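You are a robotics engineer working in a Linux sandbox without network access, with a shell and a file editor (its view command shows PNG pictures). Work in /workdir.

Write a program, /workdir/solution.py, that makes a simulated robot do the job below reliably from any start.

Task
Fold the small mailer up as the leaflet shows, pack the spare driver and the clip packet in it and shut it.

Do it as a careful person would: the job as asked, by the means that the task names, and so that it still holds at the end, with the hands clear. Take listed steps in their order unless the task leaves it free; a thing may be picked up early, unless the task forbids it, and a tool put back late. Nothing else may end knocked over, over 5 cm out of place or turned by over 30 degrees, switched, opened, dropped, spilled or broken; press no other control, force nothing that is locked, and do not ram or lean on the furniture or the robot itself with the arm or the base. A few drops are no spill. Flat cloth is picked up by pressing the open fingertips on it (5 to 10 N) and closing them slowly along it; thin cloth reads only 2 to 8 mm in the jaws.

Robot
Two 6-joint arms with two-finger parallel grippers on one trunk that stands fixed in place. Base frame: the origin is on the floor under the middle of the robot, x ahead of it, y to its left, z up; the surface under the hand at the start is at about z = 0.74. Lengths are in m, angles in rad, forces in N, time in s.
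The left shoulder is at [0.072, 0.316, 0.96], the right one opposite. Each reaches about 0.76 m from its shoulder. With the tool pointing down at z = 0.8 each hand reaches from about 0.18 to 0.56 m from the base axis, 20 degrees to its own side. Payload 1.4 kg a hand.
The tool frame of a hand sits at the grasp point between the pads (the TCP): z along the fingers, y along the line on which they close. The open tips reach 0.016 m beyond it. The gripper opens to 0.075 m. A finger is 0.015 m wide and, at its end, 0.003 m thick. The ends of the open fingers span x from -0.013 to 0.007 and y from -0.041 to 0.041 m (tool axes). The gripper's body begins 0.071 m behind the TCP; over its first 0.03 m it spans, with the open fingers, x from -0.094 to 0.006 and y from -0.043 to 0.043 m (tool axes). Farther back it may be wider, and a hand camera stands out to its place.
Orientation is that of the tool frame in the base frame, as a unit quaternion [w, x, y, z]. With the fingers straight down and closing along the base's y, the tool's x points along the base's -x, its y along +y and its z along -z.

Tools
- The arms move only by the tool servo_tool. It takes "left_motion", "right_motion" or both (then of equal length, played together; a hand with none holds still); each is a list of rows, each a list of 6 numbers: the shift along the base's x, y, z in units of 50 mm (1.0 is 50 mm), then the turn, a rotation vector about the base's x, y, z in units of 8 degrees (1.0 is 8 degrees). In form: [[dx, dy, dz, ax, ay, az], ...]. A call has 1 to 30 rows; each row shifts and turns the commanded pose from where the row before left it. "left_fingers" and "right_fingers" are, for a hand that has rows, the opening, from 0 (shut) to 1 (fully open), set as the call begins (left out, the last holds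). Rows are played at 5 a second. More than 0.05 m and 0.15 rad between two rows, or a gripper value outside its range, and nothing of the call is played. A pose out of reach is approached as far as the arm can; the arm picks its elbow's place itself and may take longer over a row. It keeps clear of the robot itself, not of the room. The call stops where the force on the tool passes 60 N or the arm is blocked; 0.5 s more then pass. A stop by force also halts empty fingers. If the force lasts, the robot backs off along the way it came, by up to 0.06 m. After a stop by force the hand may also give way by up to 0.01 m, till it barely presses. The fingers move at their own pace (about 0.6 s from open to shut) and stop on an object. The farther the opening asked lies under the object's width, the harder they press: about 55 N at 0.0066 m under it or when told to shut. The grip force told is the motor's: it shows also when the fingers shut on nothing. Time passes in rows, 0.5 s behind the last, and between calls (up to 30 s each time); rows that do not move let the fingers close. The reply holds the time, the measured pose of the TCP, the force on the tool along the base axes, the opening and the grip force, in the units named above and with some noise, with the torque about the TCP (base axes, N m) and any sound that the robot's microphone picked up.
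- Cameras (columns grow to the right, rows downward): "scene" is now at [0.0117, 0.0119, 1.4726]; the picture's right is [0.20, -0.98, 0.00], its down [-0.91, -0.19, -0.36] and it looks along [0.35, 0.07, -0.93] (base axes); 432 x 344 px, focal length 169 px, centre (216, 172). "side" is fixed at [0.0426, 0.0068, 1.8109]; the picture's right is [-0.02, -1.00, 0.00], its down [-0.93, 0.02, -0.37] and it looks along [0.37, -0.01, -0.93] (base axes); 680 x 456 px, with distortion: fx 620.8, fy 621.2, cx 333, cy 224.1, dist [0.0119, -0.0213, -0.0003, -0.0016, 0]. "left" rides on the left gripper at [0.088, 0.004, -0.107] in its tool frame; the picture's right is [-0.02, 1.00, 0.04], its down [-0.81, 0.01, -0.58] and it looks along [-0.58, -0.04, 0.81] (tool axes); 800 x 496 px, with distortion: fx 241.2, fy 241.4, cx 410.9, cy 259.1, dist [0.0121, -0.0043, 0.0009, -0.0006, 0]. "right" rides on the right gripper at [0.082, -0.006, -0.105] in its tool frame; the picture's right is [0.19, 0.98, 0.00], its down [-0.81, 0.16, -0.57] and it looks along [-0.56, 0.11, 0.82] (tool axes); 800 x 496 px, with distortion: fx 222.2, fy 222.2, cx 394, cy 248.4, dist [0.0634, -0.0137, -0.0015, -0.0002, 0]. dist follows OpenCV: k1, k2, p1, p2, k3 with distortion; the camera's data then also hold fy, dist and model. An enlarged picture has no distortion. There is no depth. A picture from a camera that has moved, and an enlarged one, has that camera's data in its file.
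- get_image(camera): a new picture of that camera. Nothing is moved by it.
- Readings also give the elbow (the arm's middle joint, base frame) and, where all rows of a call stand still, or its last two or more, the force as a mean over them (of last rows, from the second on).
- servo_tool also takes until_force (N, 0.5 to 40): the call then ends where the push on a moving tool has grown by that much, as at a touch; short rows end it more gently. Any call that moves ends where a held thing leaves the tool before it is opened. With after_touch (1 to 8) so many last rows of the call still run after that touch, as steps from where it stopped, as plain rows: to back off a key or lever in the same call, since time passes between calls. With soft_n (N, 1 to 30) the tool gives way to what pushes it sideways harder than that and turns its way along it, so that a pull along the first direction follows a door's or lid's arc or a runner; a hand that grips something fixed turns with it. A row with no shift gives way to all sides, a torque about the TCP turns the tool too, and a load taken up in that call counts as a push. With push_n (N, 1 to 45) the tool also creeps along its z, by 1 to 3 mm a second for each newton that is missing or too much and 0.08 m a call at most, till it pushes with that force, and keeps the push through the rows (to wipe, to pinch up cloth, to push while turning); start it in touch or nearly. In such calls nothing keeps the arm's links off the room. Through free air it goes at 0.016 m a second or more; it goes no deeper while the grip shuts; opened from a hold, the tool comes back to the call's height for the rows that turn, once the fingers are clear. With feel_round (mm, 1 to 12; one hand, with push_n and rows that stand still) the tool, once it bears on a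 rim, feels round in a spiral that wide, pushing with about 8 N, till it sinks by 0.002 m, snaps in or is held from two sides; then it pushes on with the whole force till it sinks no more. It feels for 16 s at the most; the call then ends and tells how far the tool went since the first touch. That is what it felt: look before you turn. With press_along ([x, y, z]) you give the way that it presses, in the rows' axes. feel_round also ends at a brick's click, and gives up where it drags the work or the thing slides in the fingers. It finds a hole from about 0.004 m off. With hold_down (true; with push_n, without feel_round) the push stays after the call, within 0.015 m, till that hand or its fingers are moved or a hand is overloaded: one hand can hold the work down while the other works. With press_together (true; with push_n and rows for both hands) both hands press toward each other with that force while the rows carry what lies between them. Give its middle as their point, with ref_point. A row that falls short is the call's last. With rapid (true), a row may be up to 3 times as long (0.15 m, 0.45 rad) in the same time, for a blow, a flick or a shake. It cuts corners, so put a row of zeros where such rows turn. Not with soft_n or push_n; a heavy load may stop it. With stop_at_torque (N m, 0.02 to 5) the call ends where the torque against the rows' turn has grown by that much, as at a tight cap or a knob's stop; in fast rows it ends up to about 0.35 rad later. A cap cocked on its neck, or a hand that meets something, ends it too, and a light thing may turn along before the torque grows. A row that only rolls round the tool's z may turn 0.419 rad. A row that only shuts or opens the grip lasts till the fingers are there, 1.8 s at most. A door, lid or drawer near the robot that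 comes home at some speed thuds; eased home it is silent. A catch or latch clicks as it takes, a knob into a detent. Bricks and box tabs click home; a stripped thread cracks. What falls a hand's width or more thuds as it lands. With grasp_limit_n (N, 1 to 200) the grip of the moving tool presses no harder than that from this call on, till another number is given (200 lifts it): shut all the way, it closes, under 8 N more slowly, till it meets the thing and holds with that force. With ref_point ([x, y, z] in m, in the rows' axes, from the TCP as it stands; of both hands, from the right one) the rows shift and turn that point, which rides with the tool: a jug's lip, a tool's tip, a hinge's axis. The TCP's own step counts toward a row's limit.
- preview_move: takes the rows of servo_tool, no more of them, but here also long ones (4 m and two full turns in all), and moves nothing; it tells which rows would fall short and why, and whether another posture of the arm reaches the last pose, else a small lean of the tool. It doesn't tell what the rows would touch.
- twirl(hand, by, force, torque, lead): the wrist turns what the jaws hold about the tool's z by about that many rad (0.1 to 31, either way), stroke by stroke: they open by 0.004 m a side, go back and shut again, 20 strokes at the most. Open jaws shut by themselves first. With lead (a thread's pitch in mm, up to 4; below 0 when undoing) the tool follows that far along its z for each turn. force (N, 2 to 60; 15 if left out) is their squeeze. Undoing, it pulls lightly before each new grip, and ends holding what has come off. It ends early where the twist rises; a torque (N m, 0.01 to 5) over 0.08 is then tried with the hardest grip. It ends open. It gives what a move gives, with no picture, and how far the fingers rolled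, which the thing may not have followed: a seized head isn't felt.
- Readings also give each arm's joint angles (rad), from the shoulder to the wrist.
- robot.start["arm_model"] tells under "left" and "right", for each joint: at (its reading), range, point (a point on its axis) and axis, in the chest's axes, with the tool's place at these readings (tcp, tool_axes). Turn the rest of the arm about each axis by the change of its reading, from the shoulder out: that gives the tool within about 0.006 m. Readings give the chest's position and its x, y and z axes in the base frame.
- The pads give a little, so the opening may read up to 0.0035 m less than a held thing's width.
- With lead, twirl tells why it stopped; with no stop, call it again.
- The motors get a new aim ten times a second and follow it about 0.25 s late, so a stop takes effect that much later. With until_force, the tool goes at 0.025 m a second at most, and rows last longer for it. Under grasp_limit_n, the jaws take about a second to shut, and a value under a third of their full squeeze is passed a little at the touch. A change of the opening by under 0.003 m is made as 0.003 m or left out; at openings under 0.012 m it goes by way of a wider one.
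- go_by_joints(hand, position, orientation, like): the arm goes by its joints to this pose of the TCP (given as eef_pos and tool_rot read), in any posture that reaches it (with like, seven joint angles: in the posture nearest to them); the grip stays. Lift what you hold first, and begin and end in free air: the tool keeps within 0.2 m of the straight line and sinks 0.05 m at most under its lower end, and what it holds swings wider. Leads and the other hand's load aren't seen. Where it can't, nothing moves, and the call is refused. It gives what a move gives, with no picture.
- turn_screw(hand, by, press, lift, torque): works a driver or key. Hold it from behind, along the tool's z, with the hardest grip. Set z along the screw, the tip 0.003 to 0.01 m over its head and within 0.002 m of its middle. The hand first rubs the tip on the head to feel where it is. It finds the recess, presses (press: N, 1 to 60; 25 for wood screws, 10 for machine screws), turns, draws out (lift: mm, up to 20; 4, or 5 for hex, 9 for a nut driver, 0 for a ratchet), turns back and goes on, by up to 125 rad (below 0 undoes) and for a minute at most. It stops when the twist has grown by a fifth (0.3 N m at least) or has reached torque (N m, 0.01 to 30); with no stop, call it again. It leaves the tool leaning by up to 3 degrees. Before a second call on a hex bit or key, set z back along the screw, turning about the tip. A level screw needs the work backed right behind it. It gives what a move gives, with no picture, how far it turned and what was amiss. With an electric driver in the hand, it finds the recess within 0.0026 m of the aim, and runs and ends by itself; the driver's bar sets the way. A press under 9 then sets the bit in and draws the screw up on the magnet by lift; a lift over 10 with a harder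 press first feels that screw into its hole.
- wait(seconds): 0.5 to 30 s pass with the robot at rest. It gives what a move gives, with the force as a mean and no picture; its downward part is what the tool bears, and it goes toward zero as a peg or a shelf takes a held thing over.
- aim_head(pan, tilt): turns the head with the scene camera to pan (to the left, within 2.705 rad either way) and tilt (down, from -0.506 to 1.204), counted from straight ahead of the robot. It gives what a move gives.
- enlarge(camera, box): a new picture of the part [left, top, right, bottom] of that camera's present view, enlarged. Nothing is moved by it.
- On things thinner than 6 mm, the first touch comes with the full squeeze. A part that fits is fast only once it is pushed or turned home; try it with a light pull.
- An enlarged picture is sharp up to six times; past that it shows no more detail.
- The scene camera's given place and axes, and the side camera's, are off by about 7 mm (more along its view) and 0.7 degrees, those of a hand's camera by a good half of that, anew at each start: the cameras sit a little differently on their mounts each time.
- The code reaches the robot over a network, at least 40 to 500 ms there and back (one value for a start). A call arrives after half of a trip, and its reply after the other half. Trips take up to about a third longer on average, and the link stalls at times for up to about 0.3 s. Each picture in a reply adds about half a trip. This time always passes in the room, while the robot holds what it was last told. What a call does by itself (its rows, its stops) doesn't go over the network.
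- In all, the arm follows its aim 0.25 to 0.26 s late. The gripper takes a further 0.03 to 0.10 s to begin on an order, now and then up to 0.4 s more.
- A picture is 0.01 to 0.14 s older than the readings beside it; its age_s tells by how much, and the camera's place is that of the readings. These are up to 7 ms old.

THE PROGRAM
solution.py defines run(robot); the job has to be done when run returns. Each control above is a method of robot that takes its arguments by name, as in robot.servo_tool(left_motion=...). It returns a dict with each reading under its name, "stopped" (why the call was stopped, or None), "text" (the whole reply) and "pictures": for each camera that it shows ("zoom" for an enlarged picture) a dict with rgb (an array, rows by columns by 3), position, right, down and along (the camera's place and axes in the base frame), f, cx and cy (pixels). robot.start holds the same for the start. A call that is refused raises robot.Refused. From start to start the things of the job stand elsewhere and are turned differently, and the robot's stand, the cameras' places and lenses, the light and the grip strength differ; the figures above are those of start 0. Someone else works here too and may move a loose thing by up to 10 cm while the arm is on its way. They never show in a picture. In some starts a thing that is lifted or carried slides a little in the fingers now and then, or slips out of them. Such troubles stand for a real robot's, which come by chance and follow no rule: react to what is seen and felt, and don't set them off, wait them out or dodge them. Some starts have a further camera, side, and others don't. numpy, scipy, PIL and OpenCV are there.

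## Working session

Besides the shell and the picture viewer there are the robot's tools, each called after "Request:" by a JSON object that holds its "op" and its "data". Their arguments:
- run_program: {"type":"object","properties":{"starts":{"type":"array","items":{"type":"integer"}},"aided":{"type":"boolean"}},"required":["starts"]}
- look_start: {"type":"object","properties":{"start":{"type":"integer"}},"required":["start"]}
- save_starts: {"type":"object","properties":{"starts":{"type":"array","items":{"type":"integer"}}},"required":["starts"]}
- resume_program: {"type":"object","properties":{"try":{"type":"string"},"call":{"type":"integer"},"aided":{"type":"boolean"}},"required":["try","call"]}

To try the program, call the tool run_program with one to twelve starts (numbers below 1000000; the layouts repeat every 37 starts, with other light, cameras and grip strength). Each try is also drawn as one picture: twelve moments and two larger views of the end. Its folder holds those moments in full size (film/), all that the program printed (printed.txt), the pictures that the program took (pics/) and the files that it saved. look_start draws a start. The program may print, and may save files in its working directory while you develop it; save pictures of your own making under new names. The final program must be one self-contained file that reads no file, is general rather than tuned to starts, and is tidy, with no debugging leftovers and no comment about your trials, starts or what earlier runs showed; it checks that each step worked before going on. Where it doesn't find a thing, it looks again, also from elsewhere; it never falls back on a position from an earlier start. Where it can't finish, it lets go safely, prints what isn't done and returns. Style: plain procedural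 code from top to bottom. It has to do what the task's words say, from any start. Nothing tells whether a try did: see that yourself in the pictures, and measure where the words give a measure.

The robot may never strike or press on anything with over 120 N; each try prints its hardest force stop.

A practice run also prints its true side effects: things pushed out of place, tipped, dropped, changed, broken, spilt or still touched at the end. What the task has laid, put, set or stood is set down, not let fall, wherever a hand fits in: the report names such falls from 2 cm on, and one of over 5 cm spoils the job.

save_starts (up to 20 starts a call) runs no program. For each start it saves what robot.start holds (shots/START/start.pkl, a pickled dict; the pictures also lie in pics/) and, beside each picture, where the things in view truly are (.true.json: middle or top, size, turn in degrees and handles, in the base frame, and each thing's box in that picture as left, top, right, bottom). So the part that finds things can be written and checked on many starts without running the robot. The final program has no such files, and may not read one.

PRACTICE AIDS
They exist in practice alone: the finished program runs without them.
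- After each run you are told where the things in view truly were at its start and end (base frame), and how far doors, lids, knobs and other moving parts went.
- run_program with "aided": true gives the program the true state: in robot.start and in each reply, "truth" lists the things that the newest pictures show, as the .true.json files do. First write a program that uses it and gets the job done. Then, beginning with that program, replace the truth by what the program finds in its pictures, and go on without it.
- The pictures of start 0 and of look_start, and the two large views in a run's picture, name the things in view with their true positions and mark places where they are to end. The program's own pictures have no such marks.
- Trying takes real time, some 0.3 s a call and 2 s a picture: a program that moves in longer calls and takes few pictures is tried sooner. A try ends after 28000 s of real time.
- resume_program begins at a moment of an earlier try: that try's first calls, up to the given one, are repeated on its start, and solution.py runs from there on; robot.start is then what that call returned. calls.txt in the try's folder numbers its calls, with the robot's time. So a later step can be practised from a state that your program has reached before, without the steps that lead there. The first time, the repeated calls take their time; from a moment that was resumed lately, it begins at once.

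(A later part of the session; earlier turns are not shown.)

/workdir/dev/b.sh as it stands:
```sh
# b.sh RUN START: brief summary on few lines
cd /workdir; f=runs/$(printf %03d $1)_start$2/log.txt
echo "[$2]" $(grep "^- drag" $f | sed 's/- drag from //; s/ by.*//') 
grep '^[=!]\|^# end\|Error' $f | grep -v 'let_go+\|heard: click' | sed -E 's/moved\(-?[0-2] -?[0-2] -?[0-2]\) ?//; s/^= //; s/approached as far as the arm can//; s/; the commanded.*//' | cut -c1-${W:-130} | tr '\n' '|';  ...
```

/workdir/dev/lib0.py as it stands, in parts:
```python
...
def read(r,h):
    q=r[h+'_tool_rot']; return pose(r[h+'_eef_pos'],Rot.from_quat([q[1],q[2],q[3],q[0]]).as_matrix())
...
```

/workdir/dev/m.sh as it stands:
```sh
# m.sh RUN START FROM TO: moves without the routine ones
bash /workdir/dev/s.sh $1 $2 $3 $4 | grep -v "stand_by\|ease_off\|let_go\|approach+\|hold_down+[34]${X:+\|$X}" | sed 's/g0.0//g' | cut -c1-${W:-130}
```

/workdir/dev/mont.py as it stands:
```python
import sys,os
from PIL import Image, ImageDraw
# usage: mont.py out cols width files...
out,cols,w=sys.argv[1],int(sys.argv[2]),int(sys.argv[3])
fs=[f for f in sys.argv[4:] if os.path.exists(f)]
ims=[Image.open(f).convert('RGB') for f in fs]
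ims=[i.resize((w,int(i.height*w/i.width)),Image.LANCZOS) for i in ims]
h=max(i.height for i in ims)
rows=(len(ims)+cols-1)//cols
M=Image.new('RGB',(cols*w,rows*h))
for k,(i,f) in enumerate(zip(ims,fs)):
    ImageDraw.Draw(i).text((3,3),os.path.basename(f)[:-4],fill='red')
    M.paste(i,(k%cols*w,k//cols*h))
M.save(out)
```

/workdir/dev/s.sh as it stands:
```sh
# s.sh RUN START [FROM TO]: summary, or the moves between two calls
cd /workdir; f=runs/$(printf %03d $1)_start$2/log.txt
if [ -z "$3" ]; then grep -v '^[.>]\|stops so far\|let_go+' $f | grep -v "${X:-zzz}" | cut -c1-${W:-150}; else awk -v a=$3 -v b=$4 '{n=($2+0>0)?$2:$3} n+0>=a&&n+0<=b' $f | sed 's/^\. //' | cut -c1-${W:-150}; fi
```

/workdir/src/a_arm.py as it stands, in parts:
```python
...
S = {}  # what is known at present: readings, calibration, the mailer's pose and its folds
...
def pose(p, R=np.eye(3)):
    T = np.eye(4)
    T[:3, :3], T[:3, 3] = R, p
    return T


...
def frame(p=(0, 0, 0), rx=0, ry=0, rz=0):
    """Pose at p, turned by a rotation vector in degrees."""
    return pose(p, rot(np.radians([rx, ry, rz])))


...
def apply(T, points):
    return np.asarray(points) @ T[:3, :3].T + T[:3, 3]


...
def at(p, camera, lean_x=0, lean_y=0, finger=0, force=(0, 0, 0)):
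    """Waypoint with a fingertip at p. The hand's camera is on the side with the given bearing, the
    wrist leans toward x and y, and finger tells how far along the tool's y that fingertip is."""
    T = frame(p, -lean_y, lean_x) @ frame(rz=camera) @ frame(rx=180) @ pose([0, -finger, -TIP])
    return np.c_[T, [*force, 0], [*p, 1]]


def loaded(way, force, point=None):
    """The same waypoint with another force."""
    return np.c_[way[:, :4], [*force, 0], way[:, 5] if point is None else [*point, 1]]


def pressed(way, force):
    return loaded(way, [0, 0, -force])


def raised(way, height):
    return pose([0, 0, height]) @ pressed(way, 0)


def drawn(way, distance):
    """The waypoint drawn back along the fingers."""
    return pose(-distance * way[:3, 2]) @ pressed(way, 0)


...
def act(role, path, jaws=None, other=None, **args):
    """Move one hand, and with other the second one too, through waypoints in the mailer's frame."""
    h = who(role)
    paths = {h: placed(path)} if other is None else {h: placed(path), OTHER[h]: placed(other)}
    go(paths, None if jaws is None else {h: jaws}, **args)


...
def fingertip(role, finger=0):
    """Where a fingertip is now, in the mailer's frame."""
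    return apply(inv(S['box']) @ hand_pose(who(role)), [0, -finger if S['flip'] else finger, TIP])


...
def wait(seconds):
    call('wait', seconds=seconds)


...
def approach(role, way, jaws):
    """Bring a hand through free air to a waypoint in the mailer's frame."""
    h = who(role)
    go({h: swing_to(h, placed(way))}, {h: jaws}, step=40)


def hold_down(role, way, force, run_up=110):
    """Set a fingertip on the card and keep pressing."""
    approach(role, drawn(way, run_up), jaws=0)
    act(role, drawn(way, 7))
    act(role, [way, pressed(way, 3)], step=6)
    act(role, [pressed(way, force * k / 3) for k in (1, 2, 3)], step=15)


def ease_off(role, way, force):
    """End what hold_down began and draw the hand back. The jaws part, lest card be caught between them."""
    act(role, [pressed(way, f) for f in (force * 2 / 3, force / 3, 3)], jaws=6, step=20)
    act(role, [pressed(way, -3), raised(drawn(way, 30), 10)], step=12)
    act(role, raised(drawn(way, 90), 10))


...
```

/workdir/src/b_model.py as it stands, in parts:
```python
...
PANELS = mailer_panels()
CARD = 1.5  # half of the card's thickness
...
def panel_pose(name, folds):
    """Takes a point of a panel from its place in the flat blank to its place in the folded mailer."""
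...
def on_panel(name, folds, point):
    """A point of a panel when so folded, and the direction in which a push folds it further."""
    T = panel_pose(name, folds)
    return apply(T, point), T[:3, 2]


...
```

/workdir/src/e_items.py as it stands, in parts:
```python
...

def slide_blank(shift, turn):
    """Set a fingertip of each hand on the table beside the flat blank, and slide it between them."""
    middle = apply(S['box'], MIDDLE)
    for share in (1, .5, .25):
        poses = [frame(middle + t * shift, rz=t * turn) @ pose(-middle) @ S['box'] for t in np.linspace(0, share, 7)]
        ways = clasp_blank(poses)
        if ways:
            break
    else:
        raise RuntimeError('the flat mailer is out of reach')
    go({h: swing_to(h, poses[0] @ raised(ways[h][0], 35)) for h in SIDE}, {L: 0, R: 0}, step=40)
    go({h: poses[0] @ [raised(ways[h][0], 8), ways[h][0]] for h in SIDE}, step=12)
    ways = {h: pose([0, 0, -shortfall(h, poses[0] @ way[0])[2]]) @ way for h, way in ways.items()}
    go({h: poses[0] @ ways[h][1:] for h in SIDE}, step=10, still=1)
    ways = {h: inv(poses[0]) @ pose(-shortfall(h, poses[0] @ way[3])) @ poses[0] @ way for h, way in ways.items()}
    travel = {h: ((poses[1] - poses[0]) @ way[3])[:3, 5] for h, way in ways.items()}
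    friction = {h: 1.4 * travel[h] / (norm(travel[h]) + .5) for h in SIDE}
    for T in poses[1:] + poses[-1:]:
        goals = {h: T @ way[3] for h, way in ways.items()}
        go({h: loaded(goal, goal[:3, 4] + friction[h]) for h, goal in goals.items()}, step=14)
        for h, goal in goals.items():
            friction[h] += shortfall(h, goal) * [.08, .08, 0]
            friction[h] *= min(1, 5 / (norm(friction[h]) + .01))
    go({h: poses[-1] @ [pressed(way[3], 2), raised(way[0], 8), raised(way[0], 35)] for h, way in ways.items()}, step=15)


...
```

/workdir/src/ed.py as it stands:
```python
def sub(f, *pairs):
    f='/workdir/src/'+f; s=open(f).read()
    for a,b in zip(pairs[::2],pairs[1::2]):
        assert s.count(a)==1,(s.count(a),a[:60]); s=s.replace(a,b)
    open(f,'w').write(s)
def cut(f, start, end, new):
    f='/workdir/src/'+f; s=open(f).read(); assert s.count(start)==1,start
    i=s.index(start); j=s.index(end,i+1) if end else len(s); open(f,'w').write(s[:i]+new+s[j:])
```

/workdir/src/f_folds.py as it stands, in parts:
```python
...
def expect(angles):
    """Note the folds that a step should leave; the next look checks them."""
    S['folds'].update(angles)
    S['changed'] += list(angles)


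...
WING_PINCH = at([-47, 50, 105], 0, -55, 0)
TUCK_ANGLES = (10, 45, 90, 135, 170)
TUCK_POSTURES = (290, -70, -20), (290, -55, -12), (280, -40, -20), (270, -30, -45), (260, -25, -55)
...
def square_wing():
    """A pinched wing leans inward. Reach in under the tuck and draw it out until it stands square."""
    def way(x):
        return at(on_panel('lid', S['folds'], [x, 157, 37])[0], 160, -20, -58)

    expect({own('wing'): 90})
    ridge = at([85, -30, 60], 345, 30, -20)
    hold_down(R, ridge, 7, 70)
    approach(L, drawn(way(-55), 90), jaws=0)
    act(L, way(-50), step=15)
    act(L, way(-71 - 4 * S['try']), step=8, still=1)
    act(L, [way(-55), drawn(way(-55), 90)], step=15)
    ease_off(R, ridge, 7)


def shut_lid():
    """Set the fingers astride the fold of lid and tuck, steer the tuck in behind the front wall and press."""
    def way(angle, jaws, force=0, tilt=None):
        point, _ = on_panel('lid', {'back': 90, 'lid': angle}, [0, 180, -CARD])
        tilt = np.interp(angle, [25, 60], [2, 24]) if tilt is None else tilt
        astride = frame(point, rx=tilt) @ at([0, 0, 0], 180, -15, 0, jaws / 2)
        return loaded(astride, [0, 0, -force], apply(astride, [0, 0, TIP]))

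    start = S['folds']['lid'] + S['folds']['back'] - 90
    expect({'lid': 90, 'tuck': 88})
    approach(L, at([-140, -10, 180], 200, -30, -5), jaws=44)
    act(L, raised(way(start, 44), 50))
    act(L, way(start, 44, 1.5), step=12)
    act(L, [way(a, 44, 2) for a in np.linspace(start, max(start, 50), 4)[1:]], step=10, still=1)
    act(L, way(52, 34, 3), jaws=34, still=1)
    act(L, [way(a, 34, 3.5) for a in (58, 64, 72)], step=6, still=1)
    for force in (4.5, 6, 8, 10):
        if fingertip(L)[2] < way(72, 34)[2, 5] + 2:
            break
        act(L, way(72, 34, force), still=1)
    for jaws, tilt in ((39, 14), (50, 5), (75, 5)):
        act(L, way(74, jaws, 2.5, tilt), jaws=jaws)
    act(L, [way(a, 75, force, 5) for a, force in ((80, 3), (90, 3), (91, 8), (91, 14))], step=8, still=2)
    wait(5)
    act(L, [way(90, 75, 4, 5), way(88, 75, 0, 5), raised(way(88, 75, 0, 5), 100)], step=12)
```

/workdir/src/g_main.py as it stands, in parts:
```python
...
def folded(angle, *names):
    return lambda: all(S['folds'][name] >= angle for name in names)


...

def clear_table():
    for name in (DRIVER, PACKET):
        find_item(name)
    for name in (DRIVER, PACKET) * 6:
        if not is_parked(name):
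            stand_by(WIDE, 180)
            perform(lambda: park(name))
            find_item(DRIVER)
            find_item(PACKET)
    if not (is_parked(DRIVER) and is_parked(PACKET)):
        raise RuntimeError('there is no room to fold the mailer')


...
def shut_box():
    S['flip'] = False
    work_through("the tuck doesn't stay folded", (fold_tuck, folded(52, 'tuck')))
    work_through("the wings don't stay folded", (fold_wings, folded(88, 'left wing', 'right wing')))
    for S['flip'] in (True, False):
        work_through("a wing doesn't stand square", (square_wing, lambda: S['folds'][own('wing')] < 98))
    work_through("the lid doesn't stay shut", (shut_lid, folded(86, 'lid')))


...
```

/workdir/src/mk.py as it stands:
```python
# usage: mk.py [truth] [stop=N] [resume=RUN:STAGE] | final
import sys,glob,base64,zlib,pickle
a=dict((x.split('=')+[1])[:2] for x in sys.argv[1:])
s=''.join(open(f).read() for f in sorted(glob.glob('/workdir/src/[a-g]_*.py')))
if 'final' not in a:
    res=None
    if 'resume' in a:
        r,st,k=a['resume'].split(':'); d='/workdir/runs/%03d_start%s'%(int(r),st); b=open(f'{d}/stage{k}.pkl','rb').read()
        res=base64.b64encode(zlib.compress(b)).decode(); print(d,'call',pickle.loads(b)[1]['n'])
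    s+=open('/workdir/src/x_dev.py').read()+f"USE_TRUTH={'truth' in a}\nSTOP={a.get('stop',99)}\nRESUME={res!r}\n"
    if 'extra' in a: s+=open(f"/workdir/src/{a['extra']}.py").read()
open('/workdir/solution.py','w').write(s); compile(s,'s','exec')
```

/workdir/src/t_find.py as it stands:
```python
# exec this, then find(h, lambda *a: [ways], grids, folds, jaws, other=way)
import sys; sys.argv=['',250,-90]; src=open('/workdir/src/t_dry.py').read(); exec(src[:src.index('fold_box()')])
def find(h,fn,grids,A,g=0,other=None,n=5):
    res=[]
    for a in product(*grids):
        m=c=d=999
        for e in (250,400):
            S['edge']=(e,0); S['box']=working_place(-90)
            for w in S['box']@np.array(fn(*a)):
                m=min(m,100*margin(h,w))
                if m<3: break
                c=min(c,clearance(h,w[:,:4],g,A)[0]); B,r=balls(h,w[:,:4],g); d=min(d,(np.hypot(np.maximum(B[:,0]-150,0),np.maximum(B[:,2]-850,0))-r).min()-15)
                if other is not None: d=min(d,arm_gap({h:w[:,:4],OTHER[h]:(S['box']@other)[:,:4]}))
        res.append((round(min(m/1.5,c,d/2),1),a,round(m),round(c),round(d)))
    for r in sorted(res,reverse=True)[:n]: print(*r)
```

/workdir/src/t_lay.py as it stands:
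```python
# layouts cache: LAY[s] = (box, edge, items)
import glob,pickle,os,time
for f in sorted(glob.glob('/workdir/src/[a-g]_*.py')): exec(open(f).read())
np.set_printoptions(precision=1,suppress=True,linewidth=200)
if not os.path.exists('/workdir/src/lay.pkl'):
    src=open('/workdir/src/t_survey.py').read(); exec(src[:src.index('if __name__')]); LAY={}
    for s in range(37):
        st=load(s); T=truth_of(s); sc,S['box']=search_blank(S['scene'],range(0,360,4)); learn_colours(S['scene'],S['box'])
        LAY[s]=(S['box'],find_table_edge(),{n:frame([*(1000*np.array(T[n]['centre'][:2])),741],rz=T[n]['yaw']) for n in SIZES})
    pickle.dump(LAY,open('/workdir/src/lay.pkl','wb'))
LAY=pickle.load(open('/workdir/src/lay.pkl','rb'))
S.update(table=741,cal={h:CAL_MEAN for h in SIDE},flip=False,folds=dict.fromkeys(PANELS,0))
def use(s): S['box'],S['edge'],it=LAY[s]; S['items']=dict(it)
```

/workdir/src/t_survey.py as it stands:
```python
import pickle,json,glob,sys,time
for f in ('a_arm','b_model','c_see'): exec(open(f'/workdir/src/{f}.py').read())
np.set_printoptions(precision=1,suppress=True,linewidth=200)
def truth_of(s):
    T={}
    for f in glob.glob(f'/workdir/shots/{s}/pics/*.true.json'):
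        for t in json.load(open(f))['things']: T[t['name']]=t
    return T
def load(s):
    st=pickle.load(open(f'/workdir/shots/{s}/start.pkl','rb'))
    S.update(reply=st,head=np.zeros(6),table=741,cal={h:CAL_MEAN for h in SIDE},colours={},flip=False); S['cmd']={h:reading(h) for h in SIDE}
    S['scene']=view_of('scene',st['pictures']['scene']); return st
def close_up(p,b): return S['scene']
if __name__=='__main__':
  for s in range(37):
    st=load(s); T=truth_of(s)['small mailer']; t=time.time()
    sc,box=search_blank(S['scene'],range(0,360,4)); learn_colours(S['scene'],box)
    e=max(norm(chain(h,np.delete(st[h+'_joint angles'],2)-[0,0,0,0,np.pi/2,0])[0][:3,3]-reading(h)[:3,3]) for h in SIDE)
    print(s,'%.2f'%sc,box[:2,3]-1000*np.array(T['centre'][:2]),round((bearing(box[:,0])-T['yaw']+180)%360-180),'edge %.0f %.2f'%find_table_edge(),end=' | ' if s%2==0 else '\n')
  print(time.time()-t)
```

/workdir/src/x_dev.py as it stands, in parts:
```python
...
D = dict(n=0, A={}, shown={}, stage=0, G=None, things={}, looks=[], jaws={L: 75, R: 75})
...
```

```bash
cd /workdir; python3 - <<'EOF'
exec(open('/workdir/src/t_find.py').read())
A=dict.fromkeys(PANELS,90); A.update({'lid':24,'tuck':66,'right wing':85}); D['jaws']={L:0,R:0}
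def hold(c,lx,ly): w=at([89,0,61],c,lx,ly); return [raised(w,14),drawn(w,70)]
find(R,hold,(range(195,271,15),(10,17),(-20,-10,0,10)),A,other=at([0,-45,75],180,-15,-45),n=6)
def push(c,lx,ly): return [drawn(at(on_panel('tuck',{'back':90,'lid':a,'tuck':b},[0,240,-4])[0],c,lx,ly),4) for a,b in((24,66),(50,122),(68,112))]
A.update(lid=90,tuck=90)
find(L,push,(range(150,286,15),(-25,-15,-5),(-55,-45,-35,-25)),A,other=at([89,0,61],225,12,0),n=8)
EOF
```

```text
4.2 (270, 17, 0) 41 4 45
4.2 (270, 17, -20) 101 4 34
4.1 (270, 17, -10) 73 4 41
2.8 (255, 17, 0) 43 3 26
2.7 (255, 17, -10) 74 3 20
2.7 (255, 17, -20) 98 3 14
5.4 (285, -15, -25) 95 5 12
5.1 (285, -25, -25) 84 5 32
4.9 (150, -25, -35) 69 6 10
4.9 (150, -25, -45) 61 5 14
4.6 (270, -25, -25) 88 5 27
4.4 (255, -25, -25) 91 4 19
4.2 (285, -15, -35) 82 4 14
4.1 (150, -25, -55) 57 4 17
```

```bash
cd /workdir && cat > /tmp/e.py <<'EOF'
exec(open('/workdir/src/ed.py').read())
sub('f_folds.py','''    ridge = at([85, -30, 60], 345, 30, -20)
    hold_down(R, ridge, 7, 70)
''','''    hold_down(R, RIDGE_HOLD, 7)
''',"    ease_off(R, ridge, 7)\n","    ease_off(R, RIDGE_HOLD, 7)\n",
"TUCK_ANGLES = (","RIDGE_HOLD = at([85, 0, 60], 255, 17, -8)\nTUCK_ANGLES = (")
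cut('f_folds.py','def shut_lid():',None,'''def tuck_in():
    """With a fingertip on the tuck, fold it in and draw the lid down until the tuck is behind the front wall."""
    def way(lid, tuck):
        T = panel_pose('tuck', {'back': 90, 'lid': lid, 'tuck': tuck})
        force = [0, np.interp(tuck, [80, 118], [0, 1.8]), np.interp(tuck, [65, 118], [1, 3.6])]
        return at(apply(T, [0, 238, -4]), 160, -25, -40, force=T[:3, :3] @ force + extra)

    extra = np.zeros(3)
    start = S['folds']['lid'] + S['folds']['back'] - 90, S['folds']['tuck']
    hold_down(R, RIDGE_HOLD, 18)
    approach(L, raised(way(*start), 40), jaws=0)
    act(L, [raised(way(*start), 8), way(*start)], step=12)
    for angles in [*np.linspace(start, (43, 118), 4)[1:], (48, 120), (53, 120), (62, 117), (72, 108)]:
        act(L, way(*angles), step=6)
        extra = np.clip(extra + .1 * (way(*angles)[:3, 5] - fingertip(L)), -2, 2)
    act(L, [raised(way(72, 106), 3), raised(way(72, 104), 60)], jaws=4, step=12)
    ease_off(R, RIDGE_HOLD, 18)
    press_lid()


def press_lid():
    def way(angle, force=0):
        return pressed(at(on_panel('lid', {'back': 90, 'lid': angle}, [0, 185, -3])[0], 180, -15, 0), force)

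    expect({'lid': 90, 'tuck': 88, 'left wing': 90, 'right wing': 90})
    approach(L, raised(way(60), 50), jaws=0)
    act(L, way(60))
    act(L, [way(70, 1), way(80, 3), way(90, 4), way(91, 12)], step=8)
    wait(3)
    ease_off(L, way(90), 12)
''')
sub('g_main.py',"(shut_lid, folded(86, 'lid')))","(tuck_in, tuck_inside), (press_lid, lambda: tuck_inside() and S['folds']['lid'] > 84))",
'def clear_table','''def tuck_inside():
    _, y, z = on_panel('tuck', S['folds'], [0, 260, 0])[0]
    return y > -60 and z < 52


def clear_table''')
EOF
python3 /tmp/e.py; python3 src/mk.py truth; for e in 250 400; do python3 src/t_dry.py $e 0 2>&1 | grep "square\|tuck_in\|Error" | cut -c1-200; done; python3 src/mk.py truth resume=84:9:13
```

```text
/workdir/runs/084_start9 call 552
```

Request:
{"op": "resume_program", "data": {"try": "084_start9", "call": 552, "aided": true}}

```text
start 9: the program ran to its end; ended at 1190 s after 143 calls; force stops 0; side effects: none; picture: runs/085_start9/film.png
truly, at the start (base frame, m): small mailer middle [0.406, -0.111, 0.748], turned -132.0 degrees; spare driver middle [0.494, 0.174, 0.756], turned 178.0 degrees; small mailer inside top [0.409, -0.114, 0.75], turned -132.0 degrees; clip packet middle [0.29, -0.359, 0.755], turned 121.0 degrees; small mailer right back ear middle [0.393, -0.244, 0.748], turned to 0.0 degrees (shut 90.0, open 0.0); small mailer right wall top middle [0.306, -0.223, 0.748], turned to -0.0 degrees (shut 90.0, open 0.0); small mailer right inner wall middle [0.285, -0.246, 0.748], turned to -0.0 degrees (shut 90.0, open 0.0); small mailer right outer wall middle [0.328, -0.199, 0.748], turned to -0.0 degrees (shut 90.0, open 0.0); small mailer right lid wing middle [0.46, -0.291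, 0.748], turned to 0.0 degrees (shut 90.0, open 0.0); small mailer right front ear middle [0.275, -0.139, 0.748], turned to -0.0 degrees (shut 90.0, open 0.0); small mailer back wall middle [0.466, -0.165, 0.748], turned to -0.0 degrees (shut 90.0, open 0.0); small mailer lid middle [0.525, -0.217, 0.748], turned to -0.0 degrees (shut 90.0, open 0.0); small mailer front wall middle [0.346, -0.058, 0.748], turned to 0.0 degrees (shut 90.0, open 0.0); small mailer tuck flap middle [0.581, -0.268, 0.748], turned to -0.0 degrees (shut 90.0, open 0.0); small mailer left back ear middle [0.536, -0.084, 0.748], turned to 0.0 degrees (shut 90.0, open 0.0); small mailer left lid wing middle [0.59, -0.145, 0.748], turned to 0.0 degrees (shut 90.0, open 0.0)
truly, at the end (base frame, m): small mailer middle [0.567, -0.016, 0.748], turned -110.0 degrees; spare driver middle [0.583, -0.031, 0.759], turned -110.0 degrees; small mailer inside top [0.571, -0.017, 0.75], turned -110.0 degrees; clip packet middle [0.585, -0.024, 0.775], turned -108.0 degrees; small mailer right wall top middle [0.539, -0.096, 0.806], turned to 91.1 degrees (shut 90.0, open 0.0); small mailer right lid wing middle [0.553, -0.09, 0.843], turned to 96.7 degrees (shut 90.0, open 0.0); small mailer right front ear middle [0.511, -0.086, 0.776], turned to 89.4 degrees (shut 90.0, open 0.0); small mailer right outer wall middle [0.538, -0.099, 0.778], turned to 89.5 degrees (shut 90.0, open 0.0); small mailer right inner wall middle [0.54, -0.093, 0.778], turned to 88.2 degrees (shut 90.0, open 0.0); small mailer tuck flap middle [0.552, -0.01, 0.892], turned to 75.8 degrees (shut 90.0, open 0.0); small mailer left wall top middle [0.596, 0.064, 0.807], turned to 81.3 degrees (shut 90.0, open 0.0); small mailer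 left lid wing middle [0.603, 0.054, 0.843], turned to 87.8 degrees (shut 90.0, open 0.0); small mailer left outer wall middle [0.597, 0.068, 0.778], turned to 89.6 degrees (shut 90.0, open 0.0); small mailer left inner wall middle [0.595, 0.061, 0.779], turned to 97.9 degrees (shut 90.0, open 0.0); small mailer lid middle [0.596, -0.026, 0.852], turned to 24.9 degrees (shut 90.0, open 0.0); small mailer front wall middle [0.519, 0.001, 0.777], turned to 89.5 degrees (shut 90.0, open 0.0)
truly, parts that move: small mailer right back ear turns from 90 (shut) to 0 (open) degrees: 0 at the start, 0 to 0 on the way, 0 at the end; small mailer right wall top turns from 90 (shut) to 0 (open) degrees: -0 at the start, -0 to 91.1 on the way, 91.1 at the end; small mailer right inner wall turns from 90 (shut) to 0 (open) degrees: -0 at the start, -0 to 93.5 on the way, 88.2 at the end; small mailer right outer wall turns from 90 (shut) to 0 (open) degrees: -0 at the start, -0 to 89.9 on the way, 89.5 at the end; small mailer right lid wing turns from 90 (shut) to 0 (open) degrees: 0 at the start, -1.1 to 172 on the way, 96.7 at the end; small mailer right front ear turns from 90 (shut) to 0 (open) degrees: -0 at the start, -0 to 89.5 on the way, 89.4 at the end; small mailer back wall turns from 90 (shut) to 0 (open) degrees: -0 at the start, -0 to 91.3 on the way, 90 at the end; small mailer lid turns from 90 (shut) to 0 (open) degrees: -0 at the start, -0.7 to 52.8 on the way, 24.9 at the end
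```

```bash
cd /workdir && bash dev/m.sh 85 9 552 622 | grep -v "square_wing+\|^>" | head -30
```

```text
557 hold_down+5 l(-86 0 60)e(-1 0 -0)F(2 2 7)
= 568 square_wing moved(0 -0 0) Rwing=84
572 hold_down+5 r(88 1 59)e(3 1 -1)F(-0 4 8)
= 583 square_wing moved(-0 0 -0) Lwing=86 Rwing=90
587 hold_down+5 r(86 2 61)e(1 2 1)F(-1 1 20)
589 tuck_in+11 l(-2 -20 147)e(-2 -2 -5)F(2 0 1) tuck=72
590 tuck_in+13 l(-1 -27 131)e(-1 -0 -4)F(-0 -0 3) lid=31 tuck=86
591 tuck_in+13 l(-2 -29 118)e(-2 1 -1)F(-2 -4 4) lid=36 tuck=99
592 tuck_in+13 l(-2 -26 106)e(-2 3 1)F(0 -3 4) lid=40 tuck=116
593 tuck_in+13 l(-1 -27 100)e(-1 5 3)F(-1 -2 3) tuck=118
594 tuck_in+13 l(-0 -32 90)e(-0 4 0)F(-1 -1 2) lid=38
595 tuck_in+13 l(-1 -36 76)e(-1 5 0)F(-0 -1 2) lid=29 tuck=69
596 tuck_in+13 l(2 -44 59)e(2 4 -0)F(1 -0 2)
597 tuck_in+15 l(1 -50 115)e(1 -1 -5)F(-0 1 -1)g4.1
602 press_lid+6 l(2 -13 101)e(2 -1 3)F(-1 -1 1) box(-1 34 -7 2) tuck=73
603 press_lid+7 l(-23 -49 26)e(-23 -25 -33)F(1 0 2) box(-5 49 -8 0) lid=42 tuck=82
= 611 tuck_in moved(-2 53 -7)
615 hold_down+5 r(86 3 61)e(1 3 1)F(-2 -1 17)
617 tuck_in+11 l(-2 -23 143)e(-2 -1 -5)F(-0 -1 2) tuck=72
618 tuck_in+13 l(-1 -29 129)e(-1 0 -3)F(-0 -1 2) lid=33 tuck=87
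619 tuck_in+13 l(-2 -30 116)e(-2 1 -1)F(0 -1 4) lid=38 tuck=100
620 tuck_in+13 l(-3 -28 106)e(-3 2 2)F(-2 -6 4) lid=41 tuck=115
621 tuck_in+13 l(-1 -28 100)e(-1 4 3)F(1 1 1) lid=38 tuck=119
622 tuck_in+13 l(-2 -32 92)e(-2 3 2)F(-1 -1 2)
```

```bash
cd /workdir && cat > /tmp/e.py <<'EOF'
exec(open('/workdir/src/ed.py').read())
cut('f_folds.py','def tuck_in():',None,'''def tuck_in():
    """Fold the tuck in with one finger, close the other on the lid, and steer the tuck in behind the front wall."""
    def on_tuck(lid, tuck, jaws=75):
        point, push = on_panel('tuck', {'back': 90, 'lid': lid, 'tuck': tuck}, [-15, 239, -CARD])
        way = frame(point, rx=np.interp(tuck, [65, 118], [0, 12])) @ at([0, 0, 0], 180, -22, 0, -jaws / 2)
        return loaded(way, push * np.interp(tuck, [65, 118], [1, 3.8]) + extra)

    def on_lid(lid, jaws, inward, down=1.3, tilt=None):
        T = panel_pose('lid', {'back': 90, 'lid': lid})
        tilt = np.interp(lid, [40, 60], [12, 24]) if tilt is None else tilt
        way = frame(apply(T, [-15, 180, -CARD]), rx=tilt) @ at([0, 0, 0], 180, -22, 0, jaws / 2)
        return loaded(way, T[:3, :3] @ [0, -inward, down])

    extra = np.zeros(3)
    start = S['folds']['lid'] + S['folds']['back'] - 90, S['folds']['tuck']
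    expect({'lid': 90, 'tuck': 88, 'left wing': 90, 'right wing': 90})
    hold_down(R, RIDGE_HOLD, 20)
    approach(L, pose([-120, 0, 50]) @ pressed(on_tuck(*start), 0), jaws=75)
    act(L, [raised(on_tuck(*start), 40), raised(on_tuck(*start), 8)])
    for angles in np.linspace(start, (42, 118), 4):
        act(L, on_tuck(*angles), step=6)
        extra = np.clip(extra + .1 * (on_tuck(*angles)[:3, 5] - fingertip(L, -37.5)), -2, 2)
    for jaws in (65, 55, 45, 38):
        act(L, on_tuck(42, 118, jaws), jaws=jaws)
    act(L, [on_lid(a, 34, 2.5) for a in (45, 52, 58, 64, 72)], jaws=34, step=6, still=1)
    for down in (2.5, 4, 6):
        if fingertip(L, 17)[2] < on_lid(72, 34, 0)[2, 5] + 2:
            break
        act(L, on_lid(72, 34, 2, down), still=1)
    for jaws, tilt in ((39, 14), (50, 5), (75, 5)):
        act(L, on_lid(74, jaws, 0, 2.5, tilt), jaws=jaws)
    act(L, [on_lid(a, 75, 0, down, 5) for a, down in ((80, 3), (90, 4), (91, 8), (91, 13))], step=8, still=2)
    wait(3)
    act(L, [on_lid(90, 75, 0, 4, 5), on_lid(88, 75, 0, 0, 5), raised(on_lid(88, 75, 0, 0, 5), 100)], step=12)
    ease_off(R, RIDGE_HOLD, 20)


def press_lid():
    def way(lid, force):
        return pressed(at(on_panel('lid', {'back': 90, 'lid': lid}, [0, 185, -3])[0], 180, -15, 0), force)

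    start = S['folds']['lid']
    expect({'lid': 90, 'tuck': 88})
    approach(L, raised(way(start, 0), 50), jaws=0)
    act(L, [way(start, 0), way(90, 4), way(91, 14)], step=8)
    wait(3)
    ease_off(L, way(90, 0), 14)
''')
EOF
python3 /tmp/e.py; python3 src/mk.py truth; for e in 250 400; do python3 src/t_dry.py $e 0 2>&1 | grep "square\|tuck_in\|Error" | cut -c1-200; done; python3 src/mk.py truth resume=85:9:15
```

```text
/workdir/runs/085_start9 call 583
```

Request:
{"op": "resume_program", "data": {"try": "085_start9", "call": 583, "aided": true}}

```text
start 9: the program ran to its end; ended at 1064 s after 32 calls; force stops 0; side effects: none; picture: runs/086_start9/film.png
truly, at the start (base frame, m): small mailer middle [0.406, -0.111, 0.748], turned -132.0 degrees; spare driver middle [0.494, 0.174, 0.756], turned 178.0 degrees; small mailer inside top [0.409, -0.114, 0.75], turned -132.0 degrees; clip packet middle [0.29, -0.359, 0.755], turned 121.0 degrees; small mailer right back ear middle [0.393, -0.244, 0.748], turned to 0.0 degrees (shut 90.0, open 0.0); small mailer right wall top middle [0.306, -0.223, 0.748], turned to -0.0 degrees (shut 90.0, open 0.0); small mailer right inner wall middle [0.285, -0.246, 0.748], turned to -0.0 degrees (shut 90.0, open 0.0); small mailer right outer wall middle [0.328, -0.199, 0.748], turned to -0.0 degrees (shut 90.0, open 0.0); small mailer right lid wing middle [0.46, -0.291, 0.748], turned to 0.0 degrees (shut 90.0, open 0.0); small mailer right front ear middle [0.275, -0.139, 0.748], turned to -0.0 degrees (shut 90.0, open 0.0); small mailer back wall middle [0.466, -0.165, 0.748], turned to -0.0 degrees (shut 90.0, open 0.0); small mailer lid middle [0.525, -0.217, 0.748], turned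 to -0.0 degrees (shut 90.0, open 0.0); small mailer front wall middle [0.346, -0.058, 0.748], turned to 0.0 degrees (shut 90.0, open 0.0); small mailer tuck flap middle [0.581, -0.268, 0.748], turned to -0.0 degrees (shut 90.0, open 0.0); small mailer left back ear middle [0.536, -0.084, 0.748], turned to 0.0 degrees (shut 90.0, open 0.0); small mailer left lid wing middle [0.59, -0.145, 0.748], turned to 0.0 degrees (shut 90.0, open 0.0)
truly, at the end (base frame, m): small mailer middle [0.422, -0.001, 0.748], turned -90.0 degrees; small mailer left wall top middle [0.422, 0.084, 0.807], turned to 81.2 degrees (shut 90.0, open 0.0); small mailer right wall top middle [0.422, -0.086, 0.807], turned to 85.9 degrees (shut 90.0, open 0.0); small mailer left outer wall middle [0.422, 0.088, 0.778], turned to 89.6 degrees (shut 90.0, open 0.0); small mailer right outer wall middle [0.422, -0.089, 0.778], turned to 89.5 degrees (shut 90.0, open 0.0); small mailer left inner wall middle [0.422, 0.081, 0.779], turned to 98.0 degrees (shut 90.0, open 0.0); small mailer left lid wing middle [0.423, 0.077, 0.783], turned to 89.0 degrees (shut 90.0, open 0.0); small mailer right inner wall middle [0.422, -0.082, 0.779], turned to 93.4 degrees (shut 90.0, open 0.0); small mailer right lid wing middle [0.423, -0.077, 0.783], turned to 91.1 degrees (shut 90.0, open 0.0); small mailer lid middle [0.422, -0.001, 0.804], turned to 91.3 degrees (shut 90.0, open 0.0); small mailer front wall middle [0.37, -0.001, 0.777], turned to 89.2 degrees (shut 90.0, open 0.0); small mailer tuck flap middle [0.373, -0.001, 0.777], turned to 88.2 degrees (shut 90.0, open 0.0); small mailer back wall middle [0.473, -0.001, 0.778], turned to 91.2 degrees (shut 90.0, open 0.0)
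truly, parts that move: small mailer right back ear turns from 90 (shut) to 0 (open) degrees: 0 at the start, 0 to 0 on the way, 0 at the end; small mailer right wall top turns from 90 (shut) to 0 (open) degrees: -0 at the start, -0 to 85.9 on the way, 85.9 at the end; small mailer right inner wall turns from 90 (shut) to 0 (open) degrees: -0 at the start, -0 to 93.5 on the way, 93.4 at the end; small mailer right outer wall turns from 90 (shut) to 0 (open) degrees: -0 at the start, -0 to 89.7 on the way, 89.5 at the end; small mailer right lid wing turns from 90 (shut) to 0 (open) degrees: 0 at the start, 0 to 103.5 on the way, 91.1 at the end; small mailer right front ear turns from 90 (shut) to 0 (open) degrees: -0 at the start, -0 to -0 on the way, -0 at the end; small mailer back wall turns from 90 (shut) to 0 (open) degrees: -0 at the start, -0 to 91.3 on the way, 91.2 at the end; small mailer lid turns from 90 (shut) to 0 (open) degrees: -0 at the start, -0 to 91.4 on the way, 91.3 at the end
```

```bash
cd /workdir && bash dev/m.sh 86 9 583 615 | head -24
```

```text
> 584 tuck_in  
588 hold_down+5 r(86 2 61)e(1 2 1)F(-1 0 20)
590 tuck_in+18 l(-14 -19 157)e(1 1 -1)F(-0 -3 -0)g75.1
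591 tuck_in+20 l(-15 -21 147)e(-0 -1 -2)F(-3 -3 -1)g75.1 tuck=70
592 tuck_in+20 l(-16 -28 130)e(-1 -1 -3)F(1 1 3)g75.1 lid=32 tuck=87
593 tuck_in+20 l(-17 -24 117)e(-2 4 -0)F(1 1 3)g75.1 lid=35 tuck=108
594 tuck_in+20 l(-18 -18 108)e(-3 9 4)F(-2 -4 4)g75.1 lid=39 tuck=126
595 tuck_in+23 l(-15 -21 106)e(-0 6 2)F(0 -0 3)g65.0 tuck=122
596 tuck_in+23 l(-15 -20 106)e(0 7 2)F(-0 1 4)g55.4 tuck=124
597 tuck_in+23 l(-15 -19 105)e(0 8 1)F(-1 -0 2)g45.5
598 tuck_in+23 l(-14 -17 107)e(1 10 2)F(0 -1 2)g38.6 lid=37
! TEXT 599 tuck_in+24 stopped in row 14 (left hand): the held thing left the tool; the commanded pose is now the measured one
600 tuck_in+24 l(-14 -8 88)e(1 7 7)F(-1 -2 4)g34.2 box(0 2 0 0) lid=64 tuck=114 Lwing=88
601 tuck_in+28 l(-14 -10 84)e(1 5 3)F(1 -0 4)g34.2 box(0 2 0 0) lid=68 tuck=111
602 tuck_in+28 l(-12 -13 79)e(3 2 -2)F(1 0 3)g34.2 box(0 2 0 0) lid=73 tuck=107
603 tuck_in+30 l(-13 -15 76)e(2 1 -3)F(0 -1 2)g39.4 box(0 2 0 0) lid=75 tuck=101
604 tuck_in+30 l(-14 -14 76)e(1 2 -3)F(-1 -1 1)g50.8 box(0 2 0 0)
605 tuck_in+30 l(-15 -13 72)e(0 3 -7)F(2 1 1)g74.8 box(0 2 0 0) lid=78 tuck=99
606 tuck_in+31 l(-13 -15 58)e(2 4 -1)F(0 0 13)g74.8 box(0 2 0 0) lid=91 tuck=88
608 tuck_in+33 l(-18 -21 153)e(-3 -2 -9)F(-0 -1 -1)g74.5 box(0 2 0 0)
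= 615 tuck_in moved(0 2 0) lid=91 tuck=88
# end 615 t=1063 real 77 cpu 1
```

```bash
cd /workdir; bash dev/s.sh 79 2 259 268 | sed 's/g0.0//g' | cut -c1-140; grep -A3 "drag from" runs/079_start36/log.txt | cut -c3-130 | sed 's/g0.0//g; s/slide_blank//' | grep -v "+10 " | head -11;  bash dev/s.sh 79 36 93 97 | cut -c1-130; python3 -c "
exec(open('/workdir/src/t_lay.py').read()); print(LAY[36][1])"
```

```text
259 hold_down+4 r(17 13 4)e(2 -2 2)F(-0 -3 3)
260 hold_down+5 r(18 13 -1)e(3 -2 -3)F(-2 -2 32)
260 approach+3 l(194 -249 167)e(242 -59 97)F(-1 -1 -1)g75.1
! CUT 260 fold_front_wall a pose is out of reach
261 let_go+6 l(196 -249 182)e(2 -0 -2)F(-1 -0 0)g75.1
262 let_go+6 r(24 11 19)e(-1 -0 3)F(0 1 0)
263 let_go+6 l(197 -249 228)e(2 0 -5)F(0 1 -1)g75.1
264 let_go+6 r(43 8 61)e(-1 2 -4)F(0 1 -1)
265 let_go+6 l(205 -247 274)e(1 -1 -2)F(-1 -0 1)g75.1
266 let_go+6 r(39 -12 147)e(0 1 -3)F(0 0 -1)
267 stand_by+3 l(194 -248 169)e(2 -1 -1)F(1 0 -0)g75.1 r(-88 374 171)e(-1 1 1)F(-1 -0 -1)g75.1 box(-75 295 80 0) back=76
drag from (481 3 127) by (-1 -3 52)
70 +11 l(154 -69 -2)e(4 1 -1)F(-0 -1 2) r(-150 77 1)e(-1 6 -0)F(-2 -2 5) box(2 -6 0 0)
71 +13 l(129 -56 -2)e(-8 2 0)F(2 -0 2) r(-131 63 1)e(6 5 -0)F(-1 1 5) box(1 2 -2 0)

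drag from (478 -12 148) by (2 12 32)
84 +11 l(156 -71 -2)e(6 0 -1)F(0 -1 6) r(-148 76 1)e(2 5 -1)F(-0 -0 5) box(-0 -7 0 0)
85 +13 l(126 -60 -2)e(-11 -2 0)F(0 -0 3) r(-133 62 2)e(4 4 1)F(-1 2 3) box(-5 0 -3 0)

drag from (481 -19 152) by (-1 19 28)
97 let_go+6 l(300 -197 186)e(1 -0 -0)F(0 0 -0)g74.9 box(-1 -6 0 0)
98 let_go+6 r(-17 403 187)e(-1 -0 -0)F(0 0 0)g74.9 box(-1 -6 0 0)
93 slide_blank+23 l(159 -53 31)e(3 1 -2)F(0 0 -1)g0.0 r(-145 51 32)e(1 -0 -6)F(-5 -5 -2)g0.0 box(-2 -2 5 0)
94 stand_by+3 l(312 -169 169)e(-0 1 -1)F(1 -1 0)g74.9 r(-48 405 169)e(-1 -2 -1)F(-1 -0 -0)g74.9 box(-2 -2 5 0)
> 96 <lambda>  2
97 let_go+6 l(300 -197 186)e(1 -0 -0)F(0 0 -0)g74.9 box(-1 -6 0 0)
(np.float64(188.0), np.float64(0.010000000000000342))
```

```bash
cd /workdir && bash dev/b.sh 76 36 | head -1; ls runs/079_start36/pics | grep zoom | head -5 | tr '\n' ' '; python3 dev/mont.py v/a.png 1 640 $(ls runs/079_start36/pics/*zoom.png | sed -n 3p)
```

```text
[36] (480 3 127) (477 9 147) (475 6 157)
005_zoom.json 005_zoom.png 008_zoom.json 008_zoom.png 030_zoom.json 
```

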